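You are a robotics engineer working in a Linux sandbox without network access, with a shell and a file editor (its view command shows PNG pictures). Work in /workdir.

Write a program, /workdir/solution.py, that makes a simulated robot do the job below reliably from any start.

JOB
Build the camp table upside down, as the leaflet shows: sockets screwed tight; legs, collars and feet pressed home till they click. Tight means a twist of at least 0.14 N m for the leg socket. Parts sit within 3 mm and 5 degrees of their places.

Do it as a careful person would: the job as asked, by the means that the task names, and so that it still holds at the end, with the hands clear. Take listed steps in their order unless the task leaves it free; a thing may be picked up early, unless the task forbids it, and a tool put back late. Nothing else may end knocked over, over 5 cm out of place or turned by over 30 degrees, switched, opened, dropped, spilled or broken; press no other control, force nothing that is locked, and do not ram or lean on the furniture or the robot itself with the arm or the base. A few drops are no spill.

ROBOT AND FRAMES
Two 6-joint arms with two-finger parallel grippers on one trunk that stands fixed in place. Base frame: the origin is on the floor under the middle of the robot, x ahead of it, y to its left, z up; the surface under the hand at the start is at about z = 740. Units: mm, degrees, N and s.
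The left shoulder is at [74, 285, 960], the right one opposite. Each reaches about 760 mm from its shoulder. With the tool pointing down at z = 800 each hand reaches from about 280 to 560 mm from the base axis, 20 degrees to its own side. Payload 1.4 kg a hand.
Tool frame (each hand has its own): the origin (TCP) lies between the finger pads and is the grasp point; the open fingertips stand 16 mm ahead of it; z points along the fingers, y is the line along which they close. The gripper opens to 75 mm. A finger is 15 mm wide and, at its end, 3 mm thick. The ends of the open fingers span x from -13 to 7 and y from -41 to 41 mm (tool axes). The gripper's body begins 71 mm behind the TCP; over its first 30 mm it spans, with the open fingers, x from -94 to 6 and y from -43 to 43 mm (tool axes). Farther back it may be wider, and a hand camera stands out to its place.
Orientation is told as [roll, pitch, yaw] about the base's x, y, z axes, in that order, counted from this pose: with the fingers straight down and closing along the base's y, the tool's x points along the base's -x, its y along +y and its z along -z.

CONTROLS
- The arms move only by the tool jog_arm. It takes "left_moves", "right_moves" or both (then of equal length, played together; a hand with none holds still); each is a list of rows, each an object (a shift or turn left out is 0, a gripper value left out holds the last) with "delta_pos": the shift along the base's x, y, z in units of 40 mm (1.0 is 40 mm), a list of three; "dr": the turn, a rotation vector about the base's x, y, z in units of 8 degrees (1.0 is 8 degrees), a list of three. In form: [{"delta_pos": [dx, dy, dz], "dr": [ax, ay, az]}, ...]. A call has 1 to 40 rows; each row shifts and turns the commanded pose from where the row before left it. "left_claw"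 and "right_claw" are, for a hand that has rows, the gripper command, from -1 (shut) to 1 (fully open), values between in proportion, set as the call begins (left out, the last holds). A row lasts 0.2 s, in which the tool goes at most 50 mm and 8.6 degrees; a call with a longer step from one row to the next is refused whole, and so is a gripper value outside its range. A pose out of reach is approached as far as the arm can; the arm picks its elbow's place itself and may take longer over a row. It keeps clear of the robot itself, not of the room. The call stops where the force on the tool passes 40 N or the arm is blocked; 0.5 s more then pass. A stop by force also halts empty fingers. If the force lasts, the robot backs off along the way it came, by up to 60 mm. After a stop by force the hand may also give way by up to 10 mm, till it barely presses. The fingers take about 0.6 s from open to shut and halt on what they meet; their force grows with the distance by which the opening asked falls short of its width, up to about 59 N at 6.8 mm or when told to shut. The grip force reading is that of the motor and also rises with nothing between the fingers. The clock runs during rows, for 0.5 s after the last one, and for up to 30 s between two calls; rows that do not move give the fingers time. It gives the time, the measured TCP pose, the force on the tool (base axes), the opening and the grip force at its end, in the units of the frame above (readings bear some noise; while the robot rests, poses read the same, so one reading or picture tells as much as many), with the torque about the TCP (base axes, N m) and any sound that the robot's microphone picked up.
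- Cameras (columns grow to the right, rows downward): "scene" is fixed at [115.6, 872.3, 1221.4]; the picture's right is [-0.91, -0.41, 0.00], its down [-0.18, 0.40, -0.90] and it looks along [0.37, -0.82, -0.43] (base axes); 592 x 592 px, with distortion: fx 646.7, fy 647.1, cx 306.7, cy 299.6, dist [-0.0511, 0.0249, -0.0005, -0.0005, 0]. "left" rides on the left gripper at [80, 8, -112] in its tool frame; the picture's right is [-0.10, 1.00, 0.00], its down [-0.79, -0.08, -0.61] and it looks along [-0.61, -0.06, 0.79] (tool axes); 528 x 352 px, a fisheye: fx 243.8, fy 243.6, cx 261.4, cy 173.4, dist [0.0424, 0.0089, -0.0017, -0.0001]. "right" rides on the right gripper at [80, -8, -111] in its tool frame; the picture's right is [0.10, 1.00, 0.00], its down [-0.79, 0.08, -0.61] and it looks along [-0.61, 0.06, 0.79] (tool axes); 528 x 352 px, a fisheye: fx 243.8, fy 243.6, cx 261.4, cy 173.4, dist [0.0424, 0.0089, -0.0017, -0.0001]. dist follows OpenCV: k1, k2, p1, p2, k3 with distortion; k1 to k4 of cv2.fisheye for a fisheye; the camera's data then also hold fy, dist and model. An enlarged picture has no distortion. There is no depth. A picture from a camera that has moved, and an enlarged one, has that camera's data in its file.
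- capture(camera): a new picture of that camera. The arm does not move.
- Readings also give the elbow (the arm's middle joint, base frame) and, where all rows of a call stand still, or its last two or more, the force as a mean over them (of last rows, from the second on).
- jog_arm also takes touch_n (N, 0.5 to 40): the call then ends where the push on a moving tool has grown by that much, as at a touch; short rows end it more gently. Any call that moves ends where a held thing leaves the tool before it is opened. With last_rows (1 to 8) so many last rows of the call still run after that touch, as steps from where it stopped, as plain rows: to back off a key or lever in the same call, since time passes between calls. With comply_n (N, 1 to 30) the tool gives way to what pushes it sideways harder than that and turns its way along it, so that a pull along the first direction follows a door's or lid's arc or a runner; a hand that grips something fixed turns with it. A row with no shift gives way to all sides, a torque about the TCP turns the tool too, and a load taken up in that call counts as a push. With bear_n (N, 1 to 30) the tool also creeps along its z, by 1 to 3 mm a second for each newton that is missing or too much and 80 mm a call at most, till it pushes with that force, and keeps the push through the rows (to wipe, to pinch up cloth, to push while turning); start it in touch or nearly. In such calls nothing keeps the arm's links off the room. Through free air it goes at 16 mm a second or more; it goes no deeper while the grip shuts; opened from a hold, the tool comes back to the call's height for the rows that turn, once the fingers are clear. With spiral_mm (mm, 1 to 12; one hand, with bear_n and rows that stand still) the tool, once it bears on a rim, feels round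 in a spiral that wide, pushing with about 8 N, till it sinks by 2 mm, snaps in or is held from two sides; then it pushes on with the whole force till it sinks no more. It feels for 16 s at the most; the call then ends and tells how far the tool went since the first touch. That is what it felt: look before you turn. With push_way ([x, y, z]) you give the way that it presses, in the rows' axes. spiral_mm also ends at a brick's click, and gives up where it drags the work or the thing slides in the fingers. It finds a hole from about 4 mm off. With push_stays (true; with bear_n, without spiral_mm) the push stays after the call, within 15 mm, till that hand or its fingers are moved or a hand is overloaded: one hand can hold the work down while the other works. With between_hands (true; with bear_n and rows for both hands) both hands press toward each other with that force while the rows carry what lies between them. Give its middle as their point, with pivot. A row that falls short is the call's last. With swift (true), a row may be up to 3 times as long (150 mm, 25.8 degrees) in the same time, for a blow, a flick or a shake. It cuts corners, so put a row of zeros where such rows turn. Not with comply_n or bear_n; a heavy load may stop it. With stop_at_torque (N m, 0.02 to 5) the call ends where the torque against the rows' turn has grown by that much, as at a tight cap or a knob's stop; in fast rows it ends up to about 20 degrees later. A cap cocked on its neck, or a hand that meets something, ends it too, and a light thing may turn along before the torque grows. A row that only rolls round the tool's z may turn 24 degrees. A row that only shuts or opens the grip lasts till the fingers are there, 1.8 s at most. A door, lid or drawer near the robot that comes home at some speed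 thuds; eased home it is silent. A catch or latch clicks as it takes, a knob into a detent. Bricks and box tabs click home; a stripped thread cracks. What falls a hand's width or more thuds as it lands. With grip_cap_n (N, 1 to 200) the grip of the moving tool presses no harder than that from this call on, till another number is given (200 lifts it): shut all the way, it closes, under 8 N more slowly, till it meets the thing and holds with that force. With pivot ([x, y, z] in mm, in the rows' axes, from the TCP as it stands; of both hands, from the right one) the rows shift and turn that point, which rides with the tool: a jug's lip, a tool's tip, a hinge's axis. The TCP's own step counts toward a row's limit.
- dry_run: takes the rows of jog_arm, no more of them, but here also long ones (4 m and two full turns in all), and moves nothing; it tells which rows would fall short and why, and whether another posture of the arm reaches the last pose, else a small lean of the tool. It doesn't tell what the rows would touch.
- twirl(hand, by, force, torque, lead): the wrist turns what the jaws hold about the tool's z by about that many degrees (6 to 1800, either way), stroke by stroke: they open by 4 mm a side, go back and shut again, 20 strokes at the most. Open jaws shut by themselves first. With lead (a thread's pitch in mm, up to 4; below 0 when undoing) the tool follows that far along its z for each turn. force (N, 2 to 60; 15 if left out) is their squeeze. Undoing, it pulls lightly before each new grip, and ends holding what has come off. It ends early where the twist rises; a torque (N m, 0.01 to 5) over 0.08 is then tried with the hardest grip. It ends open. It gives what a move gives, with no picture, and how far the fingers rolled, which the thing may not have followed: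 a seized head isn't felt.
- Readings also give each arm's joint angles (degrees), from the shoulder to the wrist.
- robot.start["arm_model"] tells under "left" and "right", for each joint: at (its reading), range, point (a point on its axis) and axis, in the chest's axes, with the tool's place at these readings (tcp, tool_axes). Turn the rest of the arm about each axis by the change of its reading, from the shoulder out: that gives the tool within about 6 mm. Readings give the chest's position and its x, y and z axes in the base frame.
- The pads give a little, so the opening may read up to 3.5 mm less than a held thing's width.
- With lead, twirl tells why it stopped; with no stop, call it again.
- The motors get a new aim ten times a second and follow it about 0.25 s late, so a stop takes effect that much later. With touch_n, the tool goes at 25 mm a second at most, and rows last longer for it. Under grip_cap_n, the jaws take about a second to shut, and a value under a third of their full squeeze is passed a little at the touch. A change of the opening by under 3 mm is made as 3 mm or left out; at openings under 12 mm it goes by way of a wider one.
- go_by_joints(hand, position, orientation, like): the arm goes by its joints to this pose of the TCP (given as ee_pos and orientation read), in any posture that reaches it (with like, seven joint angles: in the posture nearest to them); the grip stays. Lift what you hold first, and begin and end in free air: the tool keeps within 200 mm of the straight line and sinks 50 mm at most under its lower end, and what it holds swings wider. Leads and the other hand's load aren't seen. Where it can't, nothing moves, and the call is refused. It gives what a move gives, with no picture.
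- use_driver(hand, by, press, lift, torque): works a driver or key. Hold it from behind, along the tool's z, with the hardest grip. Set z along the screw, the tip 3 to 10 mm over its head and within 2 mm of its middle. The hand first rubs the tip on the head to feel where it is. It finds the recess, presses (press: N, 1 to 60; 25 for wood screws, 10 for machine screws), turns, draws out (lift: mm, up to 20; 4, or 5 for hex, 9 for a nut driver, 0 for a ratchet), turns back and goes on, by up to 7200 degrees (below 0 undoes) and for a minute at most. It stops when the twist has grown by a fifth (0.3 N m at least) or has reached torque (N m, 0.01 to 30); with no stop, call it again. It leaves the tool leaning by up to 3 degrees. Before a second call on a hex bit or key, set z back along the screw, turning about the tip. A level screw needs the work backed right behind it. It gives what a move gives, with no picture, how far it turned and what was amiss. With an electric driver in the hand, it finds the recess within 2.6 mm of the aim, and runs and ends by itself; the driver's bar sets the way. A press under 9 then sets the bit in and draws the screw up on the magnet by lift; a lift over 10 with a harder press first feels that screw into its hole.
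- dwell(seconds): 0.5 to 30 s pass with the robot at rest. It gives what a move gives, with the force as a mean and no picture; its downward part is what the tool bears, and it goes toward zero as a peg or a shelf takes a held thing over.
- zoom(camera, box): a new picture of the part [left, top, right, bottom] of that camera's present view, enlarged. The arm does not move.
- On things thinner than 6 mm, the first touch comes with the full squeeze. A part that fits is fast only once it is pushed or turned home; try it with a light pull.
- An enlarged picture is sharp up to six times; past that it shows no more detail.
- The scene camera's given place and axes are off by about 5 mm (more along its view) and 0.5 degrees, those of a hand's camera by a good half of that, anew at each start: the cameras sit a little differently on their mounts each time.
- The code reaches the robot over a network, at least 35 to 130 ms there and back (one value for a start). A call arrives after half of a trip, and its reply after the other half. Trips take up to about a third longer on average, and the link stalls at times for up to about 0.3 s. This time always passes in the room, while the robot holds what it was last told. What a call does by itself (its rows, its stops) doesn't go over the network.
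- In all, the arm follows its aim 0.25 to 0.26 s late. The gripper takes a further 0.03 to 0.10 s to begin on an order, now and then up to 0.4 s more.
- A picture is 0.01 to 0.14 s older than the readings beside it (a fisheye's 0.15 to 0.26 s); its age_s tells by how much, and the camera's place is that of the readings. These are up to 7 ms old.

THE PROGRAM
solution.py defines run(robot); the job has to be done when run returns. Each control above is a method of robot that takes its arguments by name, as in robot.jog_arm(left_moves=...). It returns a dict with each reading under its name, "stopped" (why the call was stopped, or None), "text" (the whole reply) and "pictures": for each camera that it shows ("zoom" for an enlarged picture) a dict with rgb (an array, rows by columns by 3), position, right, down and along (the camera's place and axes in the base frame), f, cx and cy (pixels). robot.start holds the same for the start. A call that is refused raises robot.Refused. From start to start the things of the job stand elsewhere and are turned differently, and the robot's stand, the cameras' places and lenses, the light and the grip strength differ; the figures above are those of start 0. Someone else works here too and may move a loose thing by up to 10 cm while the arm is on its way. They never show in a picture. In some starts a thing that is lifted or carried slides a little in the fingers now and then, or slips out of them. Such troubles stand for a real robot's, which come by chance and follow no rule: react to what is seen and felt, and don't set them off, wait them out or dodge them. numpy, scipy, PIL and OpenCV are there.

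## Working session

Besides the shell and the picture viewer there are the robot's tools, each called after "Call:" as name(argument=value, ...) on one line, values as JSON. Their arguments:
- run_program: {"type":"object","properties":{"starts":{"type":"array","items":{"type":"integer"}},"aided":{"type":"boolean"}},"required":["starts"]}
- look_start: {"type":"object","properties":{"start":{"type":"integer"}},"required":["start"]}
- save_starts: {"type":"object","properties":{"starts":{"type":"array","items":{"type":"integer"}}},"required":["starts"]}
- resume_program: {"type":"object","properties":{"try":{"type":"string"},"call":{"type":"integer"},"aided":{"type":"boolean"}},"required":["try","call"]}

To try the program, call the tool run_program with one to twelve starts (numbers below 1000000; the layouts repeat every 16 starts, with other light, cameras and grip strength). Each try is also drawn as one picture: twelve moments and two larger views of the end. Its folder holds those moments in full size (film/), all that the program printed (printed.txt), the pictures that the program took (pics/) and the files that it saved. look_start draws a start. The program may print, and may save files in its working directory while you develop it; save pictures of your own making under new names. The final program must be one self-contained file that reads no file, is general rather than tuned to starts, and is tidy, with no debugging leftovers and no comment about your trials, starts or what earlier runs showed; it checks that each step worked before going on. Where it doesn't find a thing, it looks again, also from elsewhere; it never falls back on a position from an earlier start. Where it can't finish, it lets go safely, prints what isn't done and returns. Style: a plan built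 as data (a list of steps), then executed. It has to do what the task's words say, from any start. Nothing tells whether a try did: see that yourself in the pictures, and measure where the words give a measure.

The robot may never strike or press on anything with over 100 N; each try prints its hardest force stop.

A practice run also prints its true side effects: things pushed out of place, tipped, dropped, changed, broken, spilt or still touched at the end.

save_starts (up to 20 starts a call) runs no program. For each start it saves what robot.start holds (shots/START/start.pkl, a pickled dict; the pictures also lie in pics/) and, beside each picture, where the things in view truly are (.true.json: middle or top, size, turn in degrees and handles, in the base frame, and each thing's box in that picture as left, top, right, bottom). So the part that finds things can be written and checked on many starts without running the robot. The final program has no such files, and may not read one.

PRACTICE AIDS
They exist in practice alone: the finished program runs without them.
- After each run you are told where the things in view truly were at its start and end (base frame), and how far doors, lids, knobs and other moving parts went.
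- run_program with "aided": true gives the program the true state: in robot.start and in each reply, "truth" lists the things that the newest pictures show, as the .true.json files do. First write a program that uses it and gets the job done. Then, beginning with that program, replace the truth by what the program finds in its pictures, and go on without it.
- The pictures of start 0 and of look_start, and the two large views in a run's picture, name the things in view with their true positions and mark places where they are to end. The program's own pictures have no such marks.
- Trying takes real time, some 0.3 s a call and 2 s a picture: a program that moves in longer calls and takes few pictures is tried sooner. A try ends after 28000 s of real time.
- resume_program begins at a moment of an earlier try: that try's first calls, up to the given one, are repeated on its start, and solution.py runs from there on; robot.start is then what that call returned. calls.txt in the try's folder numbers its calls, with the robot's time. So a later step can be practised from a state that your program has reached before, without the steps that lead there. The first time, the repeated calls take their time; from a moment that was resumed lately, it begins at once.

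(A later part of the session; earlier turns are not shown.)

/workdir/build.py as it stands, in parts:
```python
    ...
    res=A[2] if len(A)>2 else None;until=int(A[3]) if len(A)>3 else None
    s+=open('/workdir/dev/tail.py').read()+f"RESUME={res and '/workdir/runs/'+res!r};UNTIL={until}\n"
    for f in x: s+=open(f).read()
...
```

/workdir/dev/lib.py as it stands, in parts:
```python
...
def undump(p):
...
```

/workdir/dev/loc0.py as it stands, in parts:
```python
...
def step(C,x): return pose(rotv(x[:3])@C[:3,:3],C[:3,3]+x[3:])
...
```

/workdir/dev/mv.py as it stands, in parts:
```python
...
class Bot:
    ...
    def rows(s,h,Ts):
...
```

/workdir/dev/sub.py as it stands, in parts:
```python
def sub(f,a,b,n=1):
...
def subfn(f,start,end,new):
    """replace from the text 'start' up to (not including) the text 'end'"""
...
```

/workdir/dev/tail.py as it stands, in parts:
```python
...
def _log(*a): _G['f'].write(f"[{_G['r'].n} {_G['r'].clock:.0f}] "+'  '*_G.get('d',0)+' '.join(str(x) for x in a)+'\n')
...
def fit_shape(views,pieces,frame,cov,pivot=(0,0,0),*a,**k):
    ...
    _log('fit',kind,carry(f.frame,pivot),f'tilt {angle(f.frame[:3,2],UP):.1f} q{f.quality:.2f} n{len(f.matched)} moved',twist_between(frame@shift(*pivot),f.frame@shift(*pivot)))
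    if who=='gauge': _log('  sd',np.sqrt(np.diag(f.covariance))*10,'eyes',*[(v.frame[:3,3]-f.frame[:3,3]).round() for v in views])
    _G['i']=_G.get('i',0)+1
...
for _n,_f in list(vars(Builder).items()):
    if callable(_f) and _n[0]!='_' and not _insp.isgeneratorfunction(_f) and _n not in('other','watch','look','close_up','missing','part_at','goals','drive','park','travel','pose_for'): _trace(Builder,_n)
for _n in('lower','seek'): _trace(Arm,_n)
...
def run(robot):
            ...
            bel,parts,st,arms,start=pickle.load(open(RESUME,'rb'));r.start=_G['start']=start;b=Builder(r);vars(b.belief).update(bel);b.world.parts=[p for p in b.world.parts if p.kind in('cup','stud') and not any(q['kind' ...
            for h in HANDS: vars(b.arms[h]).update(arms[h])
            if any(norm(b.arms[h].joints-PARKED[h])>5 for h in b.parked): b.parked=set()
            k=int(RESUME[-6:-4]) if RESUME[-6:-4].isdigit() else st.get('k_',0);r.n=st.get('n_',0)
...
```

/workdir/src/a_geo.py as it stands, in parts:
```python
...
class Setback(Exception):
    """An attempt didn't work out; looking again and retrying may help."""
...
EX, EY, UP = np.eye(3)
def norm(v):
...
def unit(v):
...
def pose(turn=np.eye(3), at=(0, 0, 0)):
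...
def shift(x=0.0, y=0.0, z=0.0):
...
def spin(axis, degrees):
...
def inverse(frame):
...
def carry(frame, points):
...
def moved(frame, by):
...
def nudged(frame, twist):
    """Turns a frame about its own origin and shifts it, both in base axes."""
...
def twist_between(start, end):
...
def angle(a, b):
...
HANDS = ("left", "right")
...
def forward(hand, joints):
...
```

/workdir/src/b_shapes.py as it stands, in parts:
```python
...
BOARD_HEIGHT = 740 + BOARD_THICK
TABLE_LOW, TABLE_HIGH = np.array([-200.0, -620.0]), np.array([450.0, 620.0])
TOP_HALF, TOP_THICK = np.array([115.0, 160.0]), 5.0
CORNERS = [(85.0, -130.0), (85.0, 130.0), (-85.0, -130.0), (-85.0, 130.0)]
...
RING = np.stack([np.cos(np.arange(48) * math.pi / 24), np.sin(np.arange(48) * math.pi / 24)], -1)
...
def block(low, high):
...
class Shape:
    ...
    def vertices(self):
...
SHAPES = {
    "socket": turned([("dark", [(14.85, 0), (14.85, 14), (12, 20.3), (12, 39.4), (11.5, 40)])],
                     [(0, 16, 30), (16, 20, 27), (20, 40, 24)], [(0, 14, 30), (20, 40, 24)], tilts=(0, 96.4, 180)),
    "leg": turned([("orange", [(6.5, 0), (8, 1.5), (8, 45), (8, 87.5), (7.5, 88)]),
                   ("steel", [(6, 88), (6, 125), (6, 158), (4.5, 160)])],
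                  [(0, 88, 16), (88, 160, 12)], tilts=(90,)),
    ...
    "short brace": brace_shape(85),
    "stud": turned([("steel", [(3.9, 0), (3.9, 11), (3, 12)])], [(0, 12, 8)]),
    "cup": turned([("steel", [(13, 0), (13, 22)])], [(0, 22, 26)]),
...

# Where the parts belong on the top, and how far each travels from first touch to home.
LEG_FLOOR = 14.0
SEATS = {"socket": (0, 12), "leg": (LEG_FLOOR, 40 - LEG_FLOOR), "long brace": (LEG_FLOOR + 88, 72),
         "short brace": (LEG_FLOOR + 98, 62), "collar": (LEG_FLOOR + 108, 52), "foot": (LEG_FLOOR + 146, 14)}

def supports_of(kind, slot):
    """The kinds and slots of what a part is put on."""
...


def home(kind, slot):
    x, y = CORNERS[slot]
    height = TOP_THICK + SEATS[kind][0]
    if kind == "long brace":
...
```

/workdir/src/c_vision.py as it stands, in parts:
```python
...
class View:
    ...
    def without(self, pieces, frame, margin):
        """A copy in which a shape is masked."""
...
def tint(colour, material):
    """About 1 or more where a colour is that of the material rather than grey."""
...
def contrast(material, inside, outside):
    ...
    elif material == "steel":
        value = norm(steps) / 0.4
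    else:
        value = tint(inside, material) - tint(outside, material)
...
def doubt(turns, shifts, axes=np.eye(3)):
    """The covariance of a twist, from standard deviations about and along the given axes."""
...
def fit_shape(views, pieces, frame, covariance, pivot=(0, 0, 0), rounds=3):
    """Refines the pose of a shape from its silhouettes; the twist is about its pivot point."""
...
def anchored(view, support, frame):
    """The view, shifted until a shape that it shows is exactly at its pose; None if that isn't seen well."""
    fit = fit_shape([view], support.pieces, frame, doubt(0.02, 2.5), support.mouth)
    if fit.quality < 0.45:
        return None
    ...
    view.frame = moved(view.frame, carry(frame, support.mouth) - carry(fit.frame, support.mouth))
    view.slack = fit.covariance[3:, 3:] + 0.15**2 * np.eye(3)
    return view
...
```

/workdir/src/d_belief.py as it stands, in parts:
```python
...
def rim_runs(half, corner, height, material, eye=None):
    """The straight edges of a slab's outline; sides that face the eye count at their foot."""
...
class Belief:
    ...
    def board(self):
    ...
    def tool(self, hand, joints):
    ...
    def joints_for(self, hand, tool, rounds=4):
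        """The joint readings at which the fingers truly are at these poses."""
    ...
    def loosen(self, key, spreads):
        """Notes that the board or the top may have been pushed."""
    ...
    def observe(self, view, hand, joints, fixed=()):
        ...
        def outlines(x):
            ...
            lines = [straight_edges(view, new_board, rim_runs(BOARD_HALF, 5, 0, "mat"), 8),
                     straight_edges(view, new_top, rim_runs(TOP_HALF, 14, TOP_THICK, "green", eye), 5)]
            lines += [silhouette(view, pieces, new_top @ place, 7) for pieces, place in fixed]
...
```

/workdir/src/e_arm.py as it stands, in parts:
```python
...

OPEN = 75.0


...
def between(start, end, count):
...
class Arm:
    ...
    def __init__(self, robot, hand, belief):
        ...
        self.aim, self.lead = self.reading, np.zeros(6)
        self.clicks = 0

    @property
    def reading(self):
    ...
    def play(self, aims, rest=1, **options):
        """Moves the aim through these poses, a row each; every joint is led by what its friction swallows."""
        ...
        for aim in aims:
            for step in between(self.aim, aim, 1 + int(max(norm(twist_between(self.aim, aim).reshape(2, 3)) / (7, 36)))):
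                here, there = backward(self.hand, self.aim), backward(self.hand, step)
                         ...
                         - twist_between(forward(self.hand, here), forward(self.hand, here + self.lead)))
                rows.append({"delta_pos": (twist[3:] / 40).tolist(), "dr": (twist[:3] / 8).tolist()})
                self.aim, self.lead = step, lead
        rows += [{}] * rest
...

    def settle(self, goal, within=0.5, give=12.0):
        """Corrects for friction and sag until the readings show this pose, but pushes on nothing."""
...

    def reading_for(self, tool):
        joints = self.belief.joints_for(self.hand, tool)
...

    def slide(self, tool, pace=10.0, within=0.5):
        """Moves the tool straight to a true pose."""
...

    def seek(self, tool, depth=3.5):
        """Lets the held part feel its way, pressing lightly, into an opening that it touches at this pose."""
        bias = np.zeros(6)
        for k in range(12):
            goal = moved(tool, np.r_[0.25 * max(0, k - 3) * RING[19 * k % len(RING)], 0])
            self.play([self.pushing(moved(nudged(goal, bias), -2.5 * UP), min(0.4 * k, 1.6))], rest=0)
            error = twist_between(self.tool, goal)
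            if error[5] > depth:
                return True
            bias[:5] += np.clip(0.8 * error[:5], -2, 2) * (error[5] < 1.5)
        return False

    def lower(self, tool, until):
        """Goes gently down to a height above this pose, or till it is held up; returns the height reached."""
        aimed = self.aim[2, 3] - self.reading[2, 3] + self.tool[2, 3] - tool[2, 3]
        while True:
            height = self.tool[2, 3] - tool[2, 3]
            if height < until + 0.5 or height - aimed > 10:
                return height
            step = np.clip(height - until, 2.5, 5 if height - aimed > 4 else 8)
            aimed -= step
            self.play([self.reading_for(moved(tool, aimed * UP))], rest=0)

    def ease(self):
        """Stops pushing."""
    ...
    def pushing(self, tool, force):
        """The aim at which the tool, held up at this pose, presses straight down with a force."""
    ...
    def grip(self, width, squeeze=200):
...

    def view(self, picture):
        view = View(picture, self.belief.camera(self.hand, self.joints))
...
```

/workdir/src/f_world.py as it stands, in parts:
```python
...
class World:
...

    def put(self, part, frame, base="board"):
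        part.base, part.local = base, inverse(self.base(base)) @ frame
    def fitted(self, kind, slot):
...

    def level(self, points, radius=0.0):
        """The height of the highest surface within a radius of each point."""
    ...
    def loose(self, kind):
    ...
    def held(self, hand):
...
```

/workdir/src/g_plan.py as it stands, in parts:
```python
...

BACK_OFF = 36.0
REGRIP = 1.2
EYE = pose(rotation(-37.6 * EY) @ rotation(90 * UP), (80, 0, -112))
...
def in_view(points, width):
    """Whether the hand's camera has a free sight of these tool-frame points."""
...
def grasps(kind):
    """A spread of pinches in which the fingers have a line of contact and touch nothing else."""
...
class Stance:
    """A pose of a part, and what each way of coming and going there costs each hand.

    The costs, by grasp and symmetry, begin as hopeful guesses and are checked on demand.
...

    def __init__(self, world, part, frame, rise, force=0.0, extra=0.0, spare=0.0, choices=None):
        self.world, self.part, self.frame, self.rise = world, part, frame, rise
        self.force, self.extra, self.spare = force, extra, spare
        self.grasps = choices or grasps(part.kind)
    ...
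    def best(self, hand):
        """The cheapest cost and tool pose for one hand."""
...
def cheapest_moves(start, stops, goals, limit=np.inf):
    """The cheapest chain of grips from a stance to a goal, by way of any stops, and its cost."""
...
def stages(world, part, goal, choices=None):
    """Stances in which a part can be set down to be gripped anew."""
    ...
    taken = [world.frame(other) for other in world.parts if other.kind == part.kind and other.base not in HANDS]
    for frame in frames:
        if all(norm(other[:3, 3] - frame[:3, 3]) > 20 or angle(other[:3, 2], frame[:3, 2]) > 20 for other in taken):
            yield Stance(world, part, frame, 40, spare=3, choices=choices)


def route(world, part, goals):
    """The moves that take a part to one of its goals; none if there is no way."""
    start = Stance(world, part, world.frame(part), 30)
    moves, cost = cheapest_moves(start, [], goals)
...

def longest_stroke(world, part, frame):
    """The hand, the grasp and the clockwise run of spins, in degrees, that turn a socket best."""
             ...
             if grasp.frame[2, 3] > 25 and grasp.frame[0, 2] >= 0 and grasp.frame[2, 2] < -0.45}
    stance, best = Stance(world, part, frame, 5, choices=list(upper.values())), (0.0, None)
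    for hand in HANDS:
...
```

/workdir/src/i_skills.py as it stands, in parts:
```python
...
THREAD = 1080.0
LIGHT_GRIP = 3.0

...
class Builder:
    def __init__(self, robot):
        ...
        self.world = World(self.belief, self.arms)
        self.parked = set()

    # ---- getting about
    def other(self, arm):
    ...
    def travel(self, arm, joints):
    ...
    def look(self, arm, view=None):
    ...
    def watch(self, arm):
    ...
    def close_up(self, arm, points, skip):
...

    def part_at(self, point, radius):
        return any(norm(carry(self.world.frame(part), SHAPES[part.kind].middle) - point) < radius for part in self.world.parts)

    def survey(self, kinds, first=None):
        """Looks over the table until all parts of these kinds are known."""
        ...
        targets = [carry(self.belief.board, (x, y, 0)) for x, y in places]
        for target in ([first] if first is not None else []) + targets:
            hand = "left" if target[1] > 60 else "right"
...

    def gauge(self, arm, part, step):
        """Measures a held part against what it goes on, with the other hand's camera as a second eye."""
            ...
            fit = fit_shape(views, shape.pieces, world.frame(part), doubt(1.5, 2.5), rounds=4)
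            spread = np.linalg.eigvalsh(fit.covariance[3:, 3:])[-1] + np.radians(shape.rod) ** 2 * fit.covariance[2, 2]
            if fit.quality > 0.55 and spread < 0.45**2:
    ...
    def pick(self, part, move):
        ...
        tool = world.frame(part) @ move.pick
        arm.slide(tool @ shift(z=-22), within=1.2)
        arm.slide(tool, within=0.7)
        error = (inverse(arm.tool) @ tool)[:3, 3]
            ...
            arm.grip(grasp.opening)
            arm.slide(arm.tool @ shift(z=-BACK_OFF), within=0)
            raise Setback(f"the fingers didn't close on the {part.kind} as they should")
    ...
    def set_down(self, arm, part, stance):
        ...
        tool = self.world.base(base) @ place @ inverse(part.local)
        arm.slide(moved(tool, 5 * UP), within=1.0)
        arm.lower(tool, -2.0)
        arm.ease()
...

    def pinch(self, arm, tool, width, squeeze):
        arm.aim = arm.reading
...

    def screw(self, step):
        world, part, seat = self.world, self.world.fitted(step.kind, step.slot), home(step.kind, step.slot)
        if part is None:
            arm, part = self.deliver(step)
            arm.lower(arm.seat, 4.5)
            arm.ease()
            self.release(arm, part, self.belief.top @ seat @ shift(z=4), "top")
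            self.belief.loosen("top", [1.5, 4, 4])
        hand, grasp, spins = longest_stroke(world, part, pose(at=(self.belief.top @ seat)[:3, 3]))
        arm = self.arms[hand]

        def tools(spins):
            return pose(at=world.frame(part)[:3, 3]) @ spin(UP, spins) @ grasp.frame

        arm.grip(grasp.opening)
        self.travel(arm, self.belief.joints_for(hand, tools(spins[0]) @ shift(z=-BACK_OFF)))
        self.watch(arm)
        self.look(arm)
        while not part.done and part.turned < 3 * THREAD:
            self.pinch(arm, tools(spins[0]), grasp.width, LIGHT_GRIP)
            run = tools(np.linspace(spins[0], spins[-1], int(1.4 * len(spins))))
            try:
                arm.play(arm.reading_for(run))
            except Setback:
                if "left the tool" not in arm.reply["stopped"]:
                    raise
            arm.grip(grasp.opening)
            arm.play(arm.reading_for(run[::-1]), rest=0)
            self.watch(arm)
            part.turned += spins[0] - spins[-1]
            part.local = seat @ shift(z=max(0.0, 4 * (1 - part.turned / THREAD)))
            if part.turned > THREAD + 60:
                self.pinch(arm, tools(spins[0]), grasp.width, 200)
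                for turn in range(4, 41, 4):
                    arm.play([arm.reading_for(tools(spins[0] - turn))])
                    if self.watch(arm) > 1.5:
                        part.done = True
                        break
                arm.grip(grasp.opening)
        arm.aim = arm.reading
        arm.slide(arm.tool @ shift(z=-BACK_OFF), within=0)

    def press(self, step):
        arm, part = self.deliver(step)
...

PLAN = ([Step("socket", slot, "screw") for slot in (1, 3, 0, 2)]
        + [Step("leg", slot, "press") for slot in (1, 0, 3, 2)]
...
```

```bash
cd /workdir; cat > /tmp/e3.py <<'EOF'
import sys; sys.path.insert(0,'/workdir/dev')
from sub import *
sub('b_shapes.py','np.array([115.0, 160.0]), 5.0','np.array([115.0, 160.0]), 6.0')
sub('b_shapes.py','''[(3.9, 0), (3.9, 11), (3, 12)])], [(0, 12, 8)])''','''[(3.9, 0), (3.9, 9.8), (2.8, 11.2)])], [(0, 11.2, 8)])''')
sub('b_shapes.py','"socket": (0, 12)','"socket": (0, 11.2)')
sub('d_belief.py','rim_runs(TOP_HALF, 14, TOP_THICK, "green", eye)','rim_runs(TOP_HALF, 14, TOP_THICK - 0.5, "green", eye)')
sub('c_vision.py','''        value = norm(steps) / 0.4
''','''        hue = sum(np.abs(tint(outside, name) - tint(inside, name)) for name in ("green", "blue"))
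        value = np.minimum(norm(steps) / 0.4, 0.7) + np.minimum(hue, 0.5)
''')
sub('c_vision.py','''doubt(0.02, 2.5), support.mouth)
    if fit.quality < 0.45:''','''doubt(0.02, [2.5, 2.5, 1.5]), support.mouth)
    if fit.quality < 0.4:''')
sub('c_vision.py','0.15**2 * np.eye(3)','np.diag([0.15, 0.15, 0.6]) ** 2')
sub('i_skills.py','np.linalg.eigvalsh(fit.covariance[3:, 3:])[-1]','np.linalg.eigvalsh(fit.covariance[3:5, 3:5])[-1]')
sub('e_arm.py','/ (7, 36)))):','/ (7.7, 38)))):')
sub('e_arm.py','''                rows.append({"delta_pos": (twist[3:] / 40).tolist(), "dr": (twist[:3] / 8).tolist()})
''','''                count = 1 + int(max(norm(twist.reshape(2, 3)) / (8.5, 49)))
                rows += [{"delta_pos": (twist[3:] / 40 / count).tolist(), "dr": (twist[:3] / 8 / count).tolist()}] * count
''')
subfn('e_arm.py','    def settle(','    def reading_for(','''    def settle(self, goal, within):
        """Corrects for friction and sag till the readings show this pose, or backs off if it is held up."""
        wound = np.zeros(6)
        for turn in range(4):
            self.aim = self.reading
            error = twist_between(self.aim, goal)
            if (norm(error.reshape(2, 3)) < (0.65 * within, within)).all():
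                return
            if turn == 3 or error[5] < -1 and self.reply[self.hand + "_force"][2] > 6:
                break
            self.play([goal])
            wound += error
        if norm(error[3:]) > 2.5 and wound[3:] @ unit(error[3:]) > 2 * norm(error[3:]):
            self.play([nudged(self.aim, -wound)])
            self.aim = self.reading
        if norm(error[3:]) > within + 5:
            raise Setback(f"something is in the {self.hand} hand's way")

    def follow(self, waypoints, pace=35.0):
        """Runs through joint angles, at so many mm a row."""
        aims, here = [], self.joints
        for there in waypoints:
            samples = forward(self.hand, np.linspace(here, there, 21))
            steps = twist_between(samples[:-1], samples[1:])
            count = 1 + int(20 * max(norm(steps[:, :3]).max() / 7.4, norm(steps[:, 3:]).max() / pace))
            aims += list(forward(self.hand, np.linspace(here, there, count + 1)[1:]))
            here = there
        self.aim = self.reading
        self.play(aims)
        self.settle(aims[-1], 6.0)

''')
subfn('e_arm.py','    def slide(','    def seek(','''    def slide(self, tool, within=None, pace=10.0):
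        """Moves the tool straight to a true pose, and settles there if a tolerance is given."""
        goal = self.reading_for(tool)
        twist = twist_between(self.aim, goal)
        self.play(between(self.aim, goal, 1 + int(max(norm(twist[:3]) / 5, norm(twist[3:]) / pace))))
        if within:
            self.settle(goal, within)

''')
subfn('e_arm.py','    def seek(','    def ease(','''    def seek(self, tool, depth=3.5):
        """Lets the held part feel its way, pressing lightly, into an opening that it touches at this pose."""
        bias = np.zeros(6)
        for k in range(12):
            goal = moved(tool, np.r_[0.25 * max(0, k - 3) * RING[19 * k % len(RING)], 0])
            self.play([self.pushing(moved(nudged(goal, bias), -3.5 * UP), min(0.4 * k, 1.6))])
            error = twist_between(self.tool, goal)
            if error[5] > depth:
                self.play([self.reading_for(moved(nudged(tool, bias), -(error[5] + 1) * UP))])
                return True
            bias[:5] += np.clip(0.6 * error[:5], -2, 2) * (error[5] < 1.5)
        return False

    def lower(self, tool, until, stride=8.0):
        """Goes gently down to a height above this pose, or till it is held up; returns the height reached."""
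        aimed = self.aim[2, 3] - self.reading[2, 3] + self.tool[2, 3] - tool[2, 3]
        while True:
            height = self.tool[2, 3] - tool[2, 3]
            if height < until + 1 or height - aimed > 7 or aimed < until - 4:
                return height
            aimed -= np.clip(aimed - until + 1, 3, stride)
            self.slide(moved(tool, aimed * UP), pace=4)

''')
s=open('/workdir/src/i_skills.py').read()
s=s.replace(', within=0)',')').replace('within=1.2)','2.0)').replace('within=0.7)','1.3)').replace('within=1.0)','2.0)')
open('/workdir/src/i_skills.py','w').write(s)
sub('i_skills.py','arm.lower(tool, -2.0)','arm.lower(tool, -1.0)')
subfn('i_skills.py','    def pinch(','    def press(','''    def screw(self, step):
        """Spins a socket down, at last with fingers that slip, and then tightens it till the top turns along."""
        world, part, seat = self.world, self.world.fitted(step.kind, step.slot), home(step.kind, step.slot)
        if part is None:
            arm, part = self.deliver(step)
            arm.lower(arm.seat, 4.5)
            arm.ease()
            self.release(arm, part, self.belief.top @ seat @ shift(z=THREAD / 300), "top")
            self.watch(arm)
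        origin = world.frame(part)[:3, 3]
        hand, grasp, spins = longest_stroke(world, part, pose(at=origin))
        arm = self.arms[hand]

        def tools(spins):
            return pose(at=world.frame(part)[:3, 3]) @ spin(UP, spins) @ grasp.frame

        def pinch(squeeze):
            arm.aim = arm.reading
            arm.slide(tools(spins[0]), 2.0)
            arm.grip(0, squeeze)
            if not -4.5 < arm.width - grasp.width < 3:
                raise Setback("the fingers didn't close on the socket as they should")

        arm.grip(grasp.opening)
        self.travel(arm, self.belief.joints_for(hand, tools(spins[0]) @ shift(z=-BACK_OFF)))
        self.look(arm)
        while not part.done and part.turned < 2.5 * THREAD:
            free = THREAD - 120 - part.turned
            pinch(FIRM_GRIP if free > 50 else LIGHT_GRIP)
            run = np.arange(0, min(spins[0] - spins[-1], free if free > 50 else 360), 7.3)
            back = np.clip(0.6 * (origin - world.frame(part)[:3, 3]), -4, 4) * (1, 1, 0)
            before = arm.tool
            try:
                arm.play(arm.reading_for(moved(tools(spins[0] - run), np.outer(run / run[-1], back))))
            except Setback:
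                if "left the tool" not in arm.reply["stopped"]:
                    raise
            turned = (10 - twist_between(before, arm.tool)[2]) % 360 - 10
            arm.grip(grasp.opening)
            part.turned += turned
            part.local = seat @ shift(z=max(0.0, THREAD - part.turned) / 300)
            self.watch(arm)
            arm.play(arm.reading_for(tools(spins[0] - run[run < turned + 4][::-1])))
            if part.turned > THREAD + 120:
                pinch(200)
                for turn in range(8, 37, 4):
                    arm.play([arm.reading_for(tools(spins[0] - turn))])
                    if self.watch(arm) > 1.5:
                        part.done = True
                        break
                arm.grip(grasp.opening)
        arm.aim = arm.reading
        arm.slide(arm.tool @ shift(z=-BACK_OFF))

''')
sub('i_skills.py','LIGHT_GRIP = 3.0','LIGHT_GRIP, FIRM_GRIP = 3.0, 15.0')
sub('g_plan.py','Stance(world, part, frame, 5, choices=list(upper.values()))','Stance(world, part, frame, 5, spare=3, choices=list(upper.values()))')
EOF
python /tmp/e3.py; cd dev; python - <<'EOF'
from lib import *
for p in sorted(glob.glob('/workdir/runs/022_start7/dump/*anchored*')):
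    views,kind,frame,cov,pivot=undump(p);P=SHAPES[kind].pieces;frame=moved(frame,UP)
    f=fit_shape(views,P,frame,doubt(.02,[2.5,2.5,1.5]),SHAPES[kind].mouth);print(p[-24:],f.frame[:3,3]-frame[:3,3],round(f.quality,2),len(f.matched))
EOF
cd ..; sed -n 277,281p runs/022_start7/calls.txt; cat > dev/x2.py <<'EOF'
def _exp(self,steps):
    world=self.world;part=world.fitted('socket',1);self.watch(self.arms['left'])
    hand,grasp,spins=longest_stroke(world,part,pose(at=world.frame(part)[:3,3]));arm=self.arms[hand];_log(hand,spins,angle(grasp.frame[:3,2],-UP))
    tools=lambda s:pose(at=world.frame(part)[:3,3])@spin(UP,s)@grasp.frame
    s0=spins[len(spins)//2]+10
    arm.grip(44);self.travel(arm,self.belief.joints_for(hand,tools(s0)@shift(z=-BACK_OFF)));self.look(arm);n=0
    for F in (3,4,5,6,7,8,10,12,15):
        arm.aim=arm.reading;arm.slide(tools(s0),2.0);self.watch(arm);arm.grip(0,F);ff=arm.reply[hand+'_finger_force']
        try: arm.play(arm.reading_for(tools(s0-np.array([6,12,18,24]))))
        except Setback: pass
        y=self.watch(arm);_log('CLUTCH',F,ff,arm.reply[hand+'_finger_force'],'yaw',y);arm.grip(44);n+=y>3
        if n: break
Builder.build=_exp
EOF
python build.py dev 022_start7/cp01.pkl 1 x=dev/x2.py
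```

```text
0030_3_anchored_stud.pkl [0.94 1.75 1.75] 0.9 30
0030_4_anchored_stud.pkl [-0.16  1.5   0.42] 0.82 33
290_11_anchored_stud.pkl [-2.44 -2.57 -0.38] 0.74 33
290_12_anchored_stud.pkl [1.14 0.07 1.03] 0.87 25
277 458.6 s zoom
278 460.1 s jog_arm
279 461.5 s jog_arm
280 464.0 s jog_arm
281 468.4 s jog_arm
['[218 462]   CHECKPOINT cp01 pics 37 cpu 18\n']
```

Call:
resume_program(try="022_start7", call=279)

```text
start 7: the program ran to its end; ended at 549 s after 68 calls; force stops 0; side effects: none; picture: runs/023_start7/film.png
truly, at the start (base frame, mm): long brace middle [535.0, 335.0, 763.0], turned 0.0 degrees; short brace middle [535.0, 219.0, 763.0], turned 0.0 degrees; long brace middle [535.0, 277.0, 763.0], turned 0.0 degrees; short brace middle [535.0, 161.0, 763.0], turned 0.0 degrees; leg socket middle [565.0, -507.0, 754.0], turned 122.0 degrees; table leg middle [650.0, -262.0, 831.0], turned -90.0 degrees; lock collar middle [492.0, -247.0, 757.0], turned 143.0 degrees; rubber foot middle [542.0, -251.0, 762.0], turned -130.0 degrees; leg socket middle [341.0, -123.0, 760.0], turned -165.0 degrees; table leg middle [650.0, -319.0, 831.0], turned -90.0 degrees; lock collar middle [378.0, -238.0, 757.0], turned -111.0 degrees; rubber foot middle [617.0, -314.0, 762.0], turned 3.0 degrees; leg socket middle [356.0, -310.0, 754.0], turned 74.0 degrees; table leg middle [650.0, -376.0, 831.0], turned -90.0 degrees; lock collar middle [486.0, -398.0, 757.0], turned -3.0 degrees; rubber foot middle [565.0, -376.0, 762.0], turned -90.0 degrees
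truly, at the end (base frame, mm): long brace middle [535.0, 335.0, 763.0], turned 0.0 degrees; short brace middle [535.0, 219.0, 763.0], turned 0.0 degrees; long brace middle [535.0, 277.0, 763.0], turned 0.0 degrees; short brace middle [535.0, 161.0, 763.0], turned 0.0 degrees; leg socket middle [565.0, -507.0, 754.0], turned 122.0 degrees; table leg middle [650.0, -262.0, 831.0], turned -90.0 degrees; lock collar middle [492.0, -247.0, 757.0], turned 143.0 degrees; rubber foot middle [542.0, -251.0, 762.0], turned -130.0 degrees; leg socket middle [609.0, 103.0, 777.0], turned -133.0 degrees; table leg middle [650.0, -319.0, 831.0], turned -90.0 degrees; lock collar middle [378.0, -238.0, 757.0], turned -111.0 degrees; rubber foot middle [617.0, -314.0, 762.0], turned 3.0 degrees; leg socket middle [356.0, -310.0, 754.0], turned 74.0 degrees; table leg middle [650.0, -376.0, 831.0], turned -90.0 degrees; lock collar middle [486.0, -398.0, 757.0], turned -3.0 degrees; rubber foot middle [565.0, -376.0, 762.0], turned -90.0 degrees
```

```bash
cd /workdir; W=150 dev/o 023_start7 0 999 all | grep -e CLUTCH -e _exp -e CRASH -e Error -e 'left \[' -e File
```

```text
[219 0] left [ 30. 20. 10. 0. -10. -20. -30. -40. -50. -60. -70.] 40.00000000000001
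[227 475] . _exp [605.9 92. 792.5] lag [ 0.3 0.5 -0.5 -2.3 0.8 -0.4] F [-0.5 0. -0.2] Mz 0.09 w 24.7
[228 475] CLUTCH 3 5.7 4.3 yaw -0.01408446147355269
[234 484] . _exp [600.6 95.4 789.4] lag [ 0. -1. -0.6 3.3 -2.5 2.4] F [-1.2 -0.6 -0.2] Mz 0.08 w 24.7
[235 484] CLUTCH 4 5.1 3.3 yaw 0.12699991601940952
[243 495] . _exp [601.6 94.6 789.7] lag [-0.3 -1. -0.7 3.1 -1.8 2. ] F [-0.7 0.4 0.5] Mz 0.05 w 24.7
[244 495] CLUTCH 5 5.8 4.7 yaw 0.06392991635123879
[251 505] . _exp [601.5 94.7 789.3] lag [-0.3 -0.8 -0.5 3.8 -1.7 2.6] F [-1.5 1.5 0.8] Mz 0.05 w 24.5
[252 505] CLUTCH 6 5.7 3.4 yaw 0.12376358007455557
[258 514] . _exp [602.6 94.1 789.7] lag [-0.4 -0.9 -0.9 3.5 -1.4 2.2] F [-3. 1.3 0.5] Mz 0.07 w 24.5
[259 514] CLUTCH 7 6.2 5.7 yaw 0.07207141479907575
[264 522] . _exp [607.4 92.9 791.5] lag [ 0.2 -0. -1. -0.6 0.1 0.6] F [-1.1 -0.4 0.6] Mz 0.1 w 24.5
[265 522] CLUTCH 8 10.1 9.5 yaw -0.0198754645751954
[271 530] . _exp [608. 93.2 792.5] lag [ 0.2 0.2 -1.4 -1.4 -0. -0.2] F [-0.3 0.5 0.6] Mz 0.16 w 24.1
[272 530] CLUTCH 10 14.0 12.3 yaw -0.07232912050165252
[277 538] . _exp [607. 94.5 792.1] lag [ 0.3 -0.2 -1.5 -0. -0.2 0.1] F [ 0.5 -1. -0.4] Mz 0.17 w 24.1
[278 538] CLUTCH 12 13.4 13.9 yaw -0.06230263347346998
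[284 547] . _exp [604.8 96.6 790.8] lag [ 0. -0.9 -1.3 2.3 -1.8 1.2] F [-0.8 0.4 -0.2] Mz 0.17 w 24.1
[285 547] CLUTCH 15 13.0 11.5 yaw 0.14563861143277845
```

```bash
cd /workdir; W=150 dev/o 022_start7 168 218 all | grep -e '\. screw' -e 'obs r' -e '\. grip' | sed -e 's/tool.top moved \[[^]]*\]//' -e 's/ board .*//' -e 's/ \[6.*lag/ lag/' | cut -c1-120 | tail -32;  W=150 dev/o 022_start7 415 431 all | grep -e '\. screw' -e '\. grip'| cut -c1-130
```

```text
[177 416] . screw lag [ 0.3 -0. -0.5 -1.2 0.2 0.1] F [-3.6 1.3 -0.1] Mz 0.01 w 22.8
[178 416] obs r True  top [ 2. 532.5 -48.5]
[179 417] . screw lag [ 0.5 0.1 -0.1 -1.4 -0. -0.3] F [ 2.3 -1.3 -0.8] Mz 0.03 w 22.8
[180 417] obs r True  top [ 2.1 532.4 -48.5]
[181 419] . screw lag [ 0.4 -0. -0.8 -1.6 0.2 -0.6] F [ 1. -0.5 -0.4] Mz 0.04 w 22.8
[182 419] obs r True  top [ 2.1 532.5 -48.5]
[183 420] . screw lag [ 0.5 -0.1 -0.2 -0.4 -0.7 0.3] F [-3.7 1.5 0.2] Mz 0.09 w 22.8
[184 420] obs r True  top [ 2.2 532. -48.3]
[185 421] . screw lag [ 0.6 0. -0.4 -1.3 -0.3 -0.4] F [-1.1 0. 0. ] Mz 0.02 w 22.8
[186 421] obs r True  top [ 2.3 531.8 -48.3]
[187 422] . screw lag [ 0.4 -0.1 -0.5 -1.3 0.1 -0.3] F [ 0. -0.2 -0.4] Mz 0.05 w 22.8
[188 422] obs r True  top [ 2.3 531.8 -48.3]
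[189 424] . screw lag [ 0.5 -0.2 -0.4 -0.7 0.9 -0.2] F [-0.8 1.1 0.9] Mz 0.0 w 22.8
[190 424] obs r True  top [ 2.4 531.5 -48.2]
[191 426] . grip lag [ 0.4 -0.1 -0.2 -1.2 -0.1 -0.6] F [ 1.7 -0.8 -0.7] Mz 0.04 w 43.7
[194 431] . grip lag [ 0.2 0.2 -0.3 -0.4 1.1 1.2] F [1.4 0.1 0.6] Mz 0.0 w 25.2
[195 438] . screw lag [-0.7 0. -0.5 -2.1 -1. 0.2] F [-3.7 -0.8 0.4] Mz 0.08 w 25.2
[196 439] . grip lag [-0.5 0. -0.4 -1.6 -0.4 -0.2] F [ 0.1 -0.5 -0.2] Mz 0.02 w 44.0
[197 446] . screw lag [ 0.1 -0.8 -0.3 0.2 0.4 -0.8] F [-4.2 3.3 0.2] Mz -0.05 w 44.0
[198 446] obs r True  top [ 2.6 531.4 -46.9]
[206 453] . grip lag [ 0. 0.1 0.2 -0.4 0.9 -0.1] F [ 1.5 -0.8 0. ] Mz -0.04 w 23.8
[207 454] . screw lag [ 0. 0.6 -0.4 -0.9 -1. -1.1] F [ 1. -1.8 0.1] Mz 0.11 w 23.8
[208 454] obs r True  top [ 2.8 531.2 -46.2]
[209 455] . screw lag [-0. 0.6 -0.6 -0.8 -0.3 -0.9] F [-0.8 0.5 0.5] Mz 0.2 w 23.8
[210 455] obs r True  top [ 2.9 530.8 -46. ]
[211 456] . screw lag [-0.1 0.6 -0.8 -1.2 -0.2 -1.2] F [-1.1 0.4 0.1] Mz 0.13 w 23.8
[212 456] obs r True  top [ 2.9 530.8 -46.1]
[213 457] . screw lag [ 0. 0.6 -0.8 -1.2 -0.5 -1.1] F [-1.4 1.2 0. ] Mz 0.29 w 23.6
[214 457] obs r True  top [ 2.9 530.7 -45.9]
[215 458] . screw lag [ 0.2 0.6 -1.4 -1.2 -0.8 -1.4] F [ 2.5 -2. -0.4] Mz 0.24 w 23.8
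[216 458] obs r True  top [ 1.2 526.6 -42.9]
[217 460] . grip lag [ 0.1 0.1 -0.6 -0.3 -0.1 -0.6] F [ 0.8 -1. -1.1] Mz 0.05 w 43.9
[417 818] . grip [433.3 95.4 796.1] lag [ 0.1 0.3 0.3 0. 0.6 -1. ] F [ 3.3 -0.2 0.4] Mz -0.04 w 23.0
[418 819] . screw [433.5 96. 795.7] lag [-0.2 0.1 -0.6 -0.4 0.7 -0.4] F [-0.9 0.3 -1.4] Mz 0.11 w 22.8
[420 820] . screw [433.7 97.1 795.9] lag [-0.2 0.1 -1.5 -0.1 -0.5 -0.5] F [-3. 1. 0.3] Mz 0.18 w 22.8
[422 822] . screw [434.9 97. 796.2] lag [-0.1 0.1 -1.4 -1.3 -0.3 -0.8] F [ 2.5 -1.8 0.8] Mz 0.2 w 22.6
[424 823] . screw [435.2 96.8 795.9] lag [-0.2 0.1 -1.5 -1.1 0.3 -0.5] F [-0.1 1. 0.6] Mz 0.12 w 22.6
[426 824] . screw [435.1 97.5 795.4] lag [-0.4 -0.2 -1.6 -0.4 0.2 -0.1] F [-3.7 1. -0.5] Mz 0.27 w 22.6
[428 825] . screw [435.7 98.5 795.7] lag [-0.1 0. -2. -0.7 0. -0.2] F [-0.5 -0.4 -0.8] Mz 0.18 w 22.6
[430 827] . grip [436.6 98.4 796.3] lag [-0.1 0.2 -0.9 -1.6 0. -0.9] F [-0.4 0.9 0.7] Mz 0.06 w 43.5
```

```bash
cd /workdir; cat > /tmp/e4.py <<'EOF'
import sys; sys.path.insert(0,'/workdir/dev')
from sub import *
subfn('b_shapes.py','# Where the parts belong','def supports_of','''# How far above the top's face the parts belong.
LEG_FLOOR = 14.0
SEATS = {"socket": 0, "leg": LEG_FLOOR, "long brace": LEG_FLOOR + 88, "short brace": LEG_FLOOR + 98,
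         "collar": LEG_FLOOR + 108, "foot": LEG_FLOOR + 146}


''')
sub('b_shapes.py','SEATS[kind][0]','SEATS[kind]')
sub('f_world.py','''    def put(self''','''    def mouth(self, part):
        return carry(self.frame(part), SHAPES[part.kind].mouth)

    def middle(self, part):
        return carry(self.frame(part), SHAPES[part.kind].middle)

    def put(self''')
sub('g_plan.py','''    def __init__(self, world, part, frame, rise, force=0.0, extra=0.0, spare=0.0, choices=None):
        self.world, self.part, self.frame, self.rise = world, part, frame, rise
''','''    def __init__(self, world, part, frame, rise=LIFT, supports=(), force=0.0, extra=0.0, spare=0.0, choices=None):
        rise = world.mouth(supports[0])[2] - frame[2, 3] + HOVER if supports else rise
        self.world, self.part, self.frame, self.rise, self.supports = world, part, frame, rise, supports
''')
sub('g_plan.py','''    """A pose of a part, and what each way of coming and going there costs each hand.
''','''    """A pose of a part, maybe on supports that it is slid onto, and what coming and going there costs each hand.
''')
sub('g_plan.py','BACK_OFF = 36.0\n','BACK_OFF, LIFT, HOVER = 36.0, 34.0, 14.0\n')
sub('g_plan.py','''    for frame in frames:
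        if all(norm(other[:3, 3] - frame[:3, 3]) > 20 or angle(other[:3, 2], frame[:3, 2]) > 20 for other in taken):
            yield Stance(world, part, frame, 40, spare=3, choices=choices)
''','''    places = [(frame, []) for frame in frames] + [(world.frame(cup), [cup]) for cup in world.loose("cup") if part.kind == "leg"]
    for frame, supports in places:
        if all(norm(other[:3, 3] - frame[:3, 3]) > 20 or angle(other[:3, 2], frame[:3, 2]) > 20 for other in taken):
            yield Stance(world, part, frame, supports=supports, spare=3, choices=choices)
''')
sub('g_plan.py','Stance(world, part, world.frame(part), 30)','Stance(world, part, world.frame(part))')
sub('i_skills.py','LIGHT_GRIP, FIRM_GRIP = 3.0, 15.0','LIGHT_GRIP = 9.0')
subfn('i_skills.py','    def part_at(','    def survey(','''    def part_at(self, point, radius):
        return any(norm(self.world.middle(part) - point) < radius for part in self.world.parts)

''')
subfn('i_skills.py','    def gauge(','PLAN = (','''    def gauge(self, arm, part, supports):
        """Measures a held part against what it goes on, with the other hand's camera as a second eye."""
        world, shape, shots = self.world, SHAPES[part.kind], []

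        def shoot(viewer):
            for support in supports:
                if in_view(carry(inverse(viewer.tool), [world.mouth(support)]), viewer.width)[0]:
                    around = world.mouth(support) + block((-20, -20, -20), (20, 20, 40))
                    shots.append((self.close_up(viewer, around, [part, *world.stack(support)]), support))

        shoot(arm)
        eyes = [view.frame[:3, 3] for view, _ in shots]
        mouths = np.array([world.mouth(support) for support in supports])
        for _ in self.lookouts(self.other(arm), mouths, 230, 4, eyes, [part, *supports], arm):
            shoot(self.other(arm))
            views = []
            for view, support in shots:
                found = anchored(view.without(shape.pieces, world.frame(part), 3), SHAPES[support.kind], world.frame(support))
                if found:
                    found.hidden = view.hidden
                    views.append(found)
            fit = fit_shape(views, shape.pieces, world.frame(part), doubt(1.5, 2.5), rounds=4)
            spread = np.linalg.eigvalsh(fit.covariance[3:5, 3:5])[-1] + np.radians(shape.rod) ** 2 * fit.covariance[2, 2]
            if fit.quality > 0.55 and spread < 0.45**2:
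                world.put(part, fit.frame, arm.hand)
                return
        raise Setback(f"the {part.kind} and its seat can't be made out")

    def confirm(self, arm, part):
        """Has the other hand check that a part which was just let go sits where it should."""
        world, shape, watcher = self.world, SHAPES[part.kind], self.other(arm)
        self.belief.loosen("top", [1.5, 3, 3])
        self.look(watcher)
        view = self.close_up(watcher, carry(world.frame(part), shape.vertices[::12]), world.stack(part))
        fit = fit_shape([view], shape.pieces, world.frame(part), doubt(0.3, [1, 1, 4]))
        return fit

    # ---- handling

    def grasp(self, part, move, squeeze=200):
        """Comes up to a part, measures it again if it is loose, and closes the fingers on it."""
        arm, grasp, world = self.arms[move.hand], move.grasp, self.world
        arm.grip(grasp.opening)
        self.travel(arm, self.belief.joints_for(arm.hand, world.frame(part) @ move.pick @ shift(z=-BACK_OFF)))
        self.look(arm)
        if part.slot is None:
            self.relocate(arm, part)
        tool = world.frame(part) @ move.pick
        arm.slide(tool @ shift(z=-20), 2.5)
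        arm.slide(tool, 1.5)
        error = (inverse(arm.tool) @ tool)[:3, 3]
        arm.pinch(grasp, squeeze)
        part.base, part.local = arm.hand, shift(*error * (1, 0, 1)) @ inverse(move.pick)
        return arm

    def hold_of(self, arm, part):
        return [replace(arm.grasp, frame=inverse(part.local))]

    def place(self, arm, part, stance):
        """Carries a held part to a stance and lowers it there; returns the tool's pose at which it is all down."""
        world = self.world
        base = "top" if world.level(stance.frame[:3, 3]) > self.belief.board[2, 3] else "board"
        cost, tool = Stance(world, part, stance.frame, supports=stance.supports, force=stance.force,
                            choices=self.hold_of(arm, part)).best(arm.hand)
        if np.isinf(cost):
            raise Setback(f"the {part.kind} can't be put there as it is held")
        local = inverse(world.base(base)) @ tool @ part.local

        def above(height):
            return moved(world.base(base) @ local, height * UP) @ inverse(part.local)

        self.travel(arm, self.belief.joints_for(arm.hand, above(stance.rise)))
        self.look(arm)
        self.measure_hold(arm, part)
        mouth = stance.rise - HOVER
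        for attempt in range(4 if stance.supports else 0):
            if attempt == 3:
                raise Setback(f"the {part.kind} didn't go on")
            arm.slide(above(stance.rise), 2.5)
            self.gauge(arm, part, stance.supports)
            arm.slide(above(mouth + 3.5), 1.3)
            if arm.seek(above(mouth)):
                break
            arm.ease()
            self.belief.loosen("top", [0.7, 2, 2])
        else:
            arm.slide(above(5), 2.0)
        arm.lower(above(0), THREAD / 300 if part.kind == "socket" and stance.supports else -1)
        return above(0)

    def release(self, arm, part, frame):
        """Lets go of a part, which comes to rest at this pose, and backs off."""
        arm.ease()
        arm.grip(arm.grasp.opening)
        self.world.put(part, frame, "top" if self.world.level(frame[:3, 3]) > self.belief.board[2, 3] else "board")
        arm.back_off()

    def set_down(self, arm, part, stance):
        self.release(arm, part, self.place(arm, part, stance) @ part.local)

    def goals(self, part, step):
        frame = self.belief.top @ home(step.kind, step.slot)
        supports = [self.world.fitted(*support) for support in supports_of(step.kind, step.slot)]
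        return [Stance(self.world, part, moved(frame, short * UP), supports=supports, force=15 * (step.action == "press"),
                       extra=short / 25) for short in ((0, 20, 40) if step.action == "thread" else (0,))]

    def deliver(self, step):
        """Starts a part on its seat, regripping on the way as needed; ends holding it there."""
        target = (self.belief.top @ home(step.kind, step.slot))[:3, 3]
        self.survey([step.kind])
        for part in sorted(self.world.loose(step.kind), key=lambda part: norm(self.world.middle(part) - target)):
            for _ in range(5):
                moves = route(self.world, part, self.goals(part, step))
                if not moves:
                    break
                arm = self.grasp(part, moves[0])
                arm.slide(moved(arm.tool, LIFT * UP))
                if len(moves) == 1:
                    seat = self.place(arm, part, moves[0].target)
                    part.slot = step.slot
                    return arm, part, seat
                self.set_down(arm, part, moves[0].target)
        raise Setback(f"no {step.kind} can be reached")

    # ---- fastening

    def screw(self, step):
        """Spins a socket down with fingers that slip once it is seated, then tightens it till the top turns along."""
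        world, part, seat = self.world, self.world.fitted(step.kind, step.slot), home(step.kind, step.slot)
        if part is None:
            arm, part, _ = self.deliver(step)
            self.release(arm, part, self.belief.top @ seat @ shift(z=THREAD / 300))
            self.confirm(arm, part)
        origin = world.frame(part)[:3, 3]
        hand, grasp, spins = longest_stroke(world, part, pose(at=origin))
        arm = self.arms[hand]

        def tools(turns):
            return pose(at=world.frame(part)[:3, 3]) @ spin(UP, spins[0] - turns) @ grasp.frame

        arm.grip(grasp.opening)
        self.travel(arm, self.belief.joints_for(hand, tools(0) @ shift(z=-BACK_OFF)))
        self.look(arm)
        while not part.done:
            if part.turned > 2.5 * THREAD:
                raise Setback("the socket doesn't get tight")
            arm.slide(tools(0), 2.0)
            arm.pinch(grasp, LIGHT_GRIP)
            run = np.linspace(0, spins[0] - spins[-1], 2 + int((spins[0] - spins[-1]) / 7.5))
            homeward = np.clip(0.6 * (origin - world.frame(part)[:3, 3]), -4, 4) * (1, 1, 0)
            turned = arm.twist(moved(tools(run), np.outer(run / run[-1], homeward)))
            arm.grip(grasp.opening)
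            part.turned += turned
            part.local = seat @ shift(z=max(0.0, THREAD - part.turned) / 300)
            self.watch(arm)
            arm.play(arm.reading_for(tools(run[run < turned + 4][::-1])))
            if part.turned > THREAD + 60:
                arm.slide(tools(0), 2.0)
                arm.pinch(grasp)
                for turn in range(8, 37, 4):
                    arm.play([arm.pushing(tools(turn), 1.5)])
                    part.done = self.watch(arm) > 1.5
                    if part.done:
                        break
                arm.play([arm.reading_for(tools(turn))], rest=0)
                arm.grip(grasp.opening)
        arm.back_off()

    def press(self, step):
        """Presses a part home, harder and harder till it clicks."""
        part, frame = self.world.fitted(step.kind, step.slot), self.belief.top @ home(step.kind, step.slot)
        clicks = sum(arm.clicks for arm in self.arms.values())
        if part is None:
            arm, part, seat = self.deliver(step)
        else:
            arm = self.grasp(part, firmest_move(self.world, part))
            seat = arm.tool
        for force in range(3, 34, 3):
            if sum(arm.clicks for arm in self.arms.values()) > clicks:
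                part.done = True
                break
            arm.play([arm.pushing(moved(seat, UP * (arm.tool[2, 3] - seat[2, 3])), force)])
        self.release(arm, part, self.belief.top @ home(step.kind, step.slot))
        self.confirm(arm, part)
        if not part.done:
            raise Setback(f"the {part.kind} didn't click")

    def thread(self, step):
        """Slides a brace down two legs."""
        arm, part, _ = self.deliver(step)
        self.release(arm, part, self.belief.top @ home(step.kind, step.slot))
        self.confirm(arm, part)
        part.done = True

    # ---- the whole job

    def put_away(self, arm, part):
        """Sets a held part down in the handiest place."""
        options = stages(self.world, part, self.world.middle(part), self.hold_of(arm, part))
        self.set_down(arm, part, min(options, key=lambda stance: stance.best(arm.hand)[0]))

    def recover(self):
        """Frees both hands after a setback, and sees where the top has got to."""
        for arm in self.arms.values():
            part = self.world.held(arm.hand)
            arm.ease()
            if part and arm.width < arm.grasp.width - 5:
                self.world.parts.remove(part)
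                self.lost_at = self.world.middle(part)
            elif part and part.slot is None:
                arm.slide(moved(arm.tool, 15 * UP))
                self.put_away(arm, part)
            elif part:
                self.release(arm, part, self.world.frame(part))
            elif arm.hand not in self.parked:
                arm.grip(max(arm.width, arm.grasp.opening if arm.grasp else OPEN))
                arm.back_off()

    def perform(self, step):
        getattr(self, step.action)(step)

    def build(self, steps):
        for step in steps:
            for _ in range(3):
                try:
                    self.perform(step)
                    break
                except Setback as setback:
                    print(setback)
                    self.recover()
            else:
                return


''')
sub('i_skills.py','''        self.parked = set()
''','''        self.parked, self.lost_at = set(), None
''')
sub('i_skills.py','''    def survey(self, kinds, first=None):''','''    def survey(self, kinds):''')
sub('i_skills.py','''        for target in ([first] if first is not None else []) + targets:''','''        first, self.lost_at = [] if self.lost_at is None else [self.lost_at * (1, 1, 0) + BOARD_HEIGHT * UP], None
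        for target in first + targets:''')
sub('f_world.py','''    def level(self''','''    def stack(self, part):
        """A part and whatever shares its upright axis."""
        return [other for other in self.parts if norm((self.frame(other) - self.frame(part))[:2, 3]) < 6]

    def level(self''')
sub('e_arm.py','''        self.clicks = 0
''','''        self.clicks, self.grasp = 0, None
''')
sub('e_arm.py','''    def view(self''','''    def pinch(self, grasp, squeeze=200):
        self.grasp = grasp
        self.grip(0, squeeze)
        if not -4.5 < self.width - grasp.width < 3:
            raise Setback(f"the {self.hand} fingers didn't close on the part as they should")

    def twist(self, tools):
        """Turns clockwise through these poses with fingers that may slip; returns the degrees turned."""
        before = self.tool
        try:
            self.play(self.reading_for(tools))
        except Setback:
            if "left the tool" not in self.reply["stopped"]:
                raise
        return (10 - twist_between(before, self.tool)[2]) % 360 - 10

    def back_off(self):
        self.aim = self.reading
        self.slide(self.tool @ shift(z=-BACK_OFF))

    def view(self''')
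sub('g_plan.py','BACK_OFF, LIFT, HOVER = 36.0, 34.0, 14.0\n','LIFT, HOVER = 34.0, 14.0\n')
sub('e_arm.py','OPEN = 75.0\n','OPEN, BACK_OFF = 75.0, 36.0\n')
sub('g_plan.py','def longest_stroke(','''def firmest_move(world, part):
    """The grip that suits best for pressing a part where it stands."""
    stance, options = Stance(world, part, world.frame(part), 0, force=25), []
    for hand, grasp in itertools.product(HANDS, grasps(part.kind)):
        pass
    return cheapest_moves(stance, [], [stance])[0][0]


def longest_stroke(''')
subfn('g_plan.py','def firmest_move','def longest_stroke(','''def firmest_move(world, part):
    """The grip that suits best for pressing a part where it stands."""
    start, goal = (Stance(world, part, world.frame(part), 0, force=25) for _ in range(2))
    moves, _ = cheapest_moves(start, [], [goal])
    if not moves:
        raise Setback(f"the {part.kind} can't be gripped where it stands")
    return moves[0]


''')
T='/workdir/dev/tail.py'
sub(T,"'pose_for')","'hold_of')")
sub(T,"            for h in HANDS: vars(b.arms[h]).update(arms[h])\n","""            for p in b.world.parts:
                if p.done or p.kind=='stud': p.local=home(p.kind if p.done else 'socket',p.slot)
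            for h in HANDS: vars(b.arms[h]).update(arms[h])
""")
sub(T,"    if who=='gauge':","    if who in('gauge','confirm'):")
EOF
python /tmp/e4.py; grep -n "ease\b" src/e_arm.py; tail -3 runs/022_start7/calls.txt; grep CHECKP runs/022_start7/out.txt; python - <<'EOF'
import pickle,sys
sys.path.insert(0,'/workdir/dev')
p='/workdir/runs/022_start7/cp02.pkl';d=list(pickle.load(open(p,'rb')));d[2]['n_']=492;pickle.dump(tuple(d),open(p,'wb'))
EOF
python build.py dev 022_start7/cp02.pkl 9
```

```text
129:    def ease(self):
490 825.4 s zoom
491 826.9 s jog_arm
492 828.3 s jog_arm
[0 0]   CHECKPOINT cp00 pics 0 cpu 1
[218 462]   CHECKPOINT cp01 pics 37 cpu 18
[431 828] CHECKPOINT cp02 pics 76 cpu 36
['[431 828] CHECKPOINT cp02 pics 76 cpu 36\n']
```

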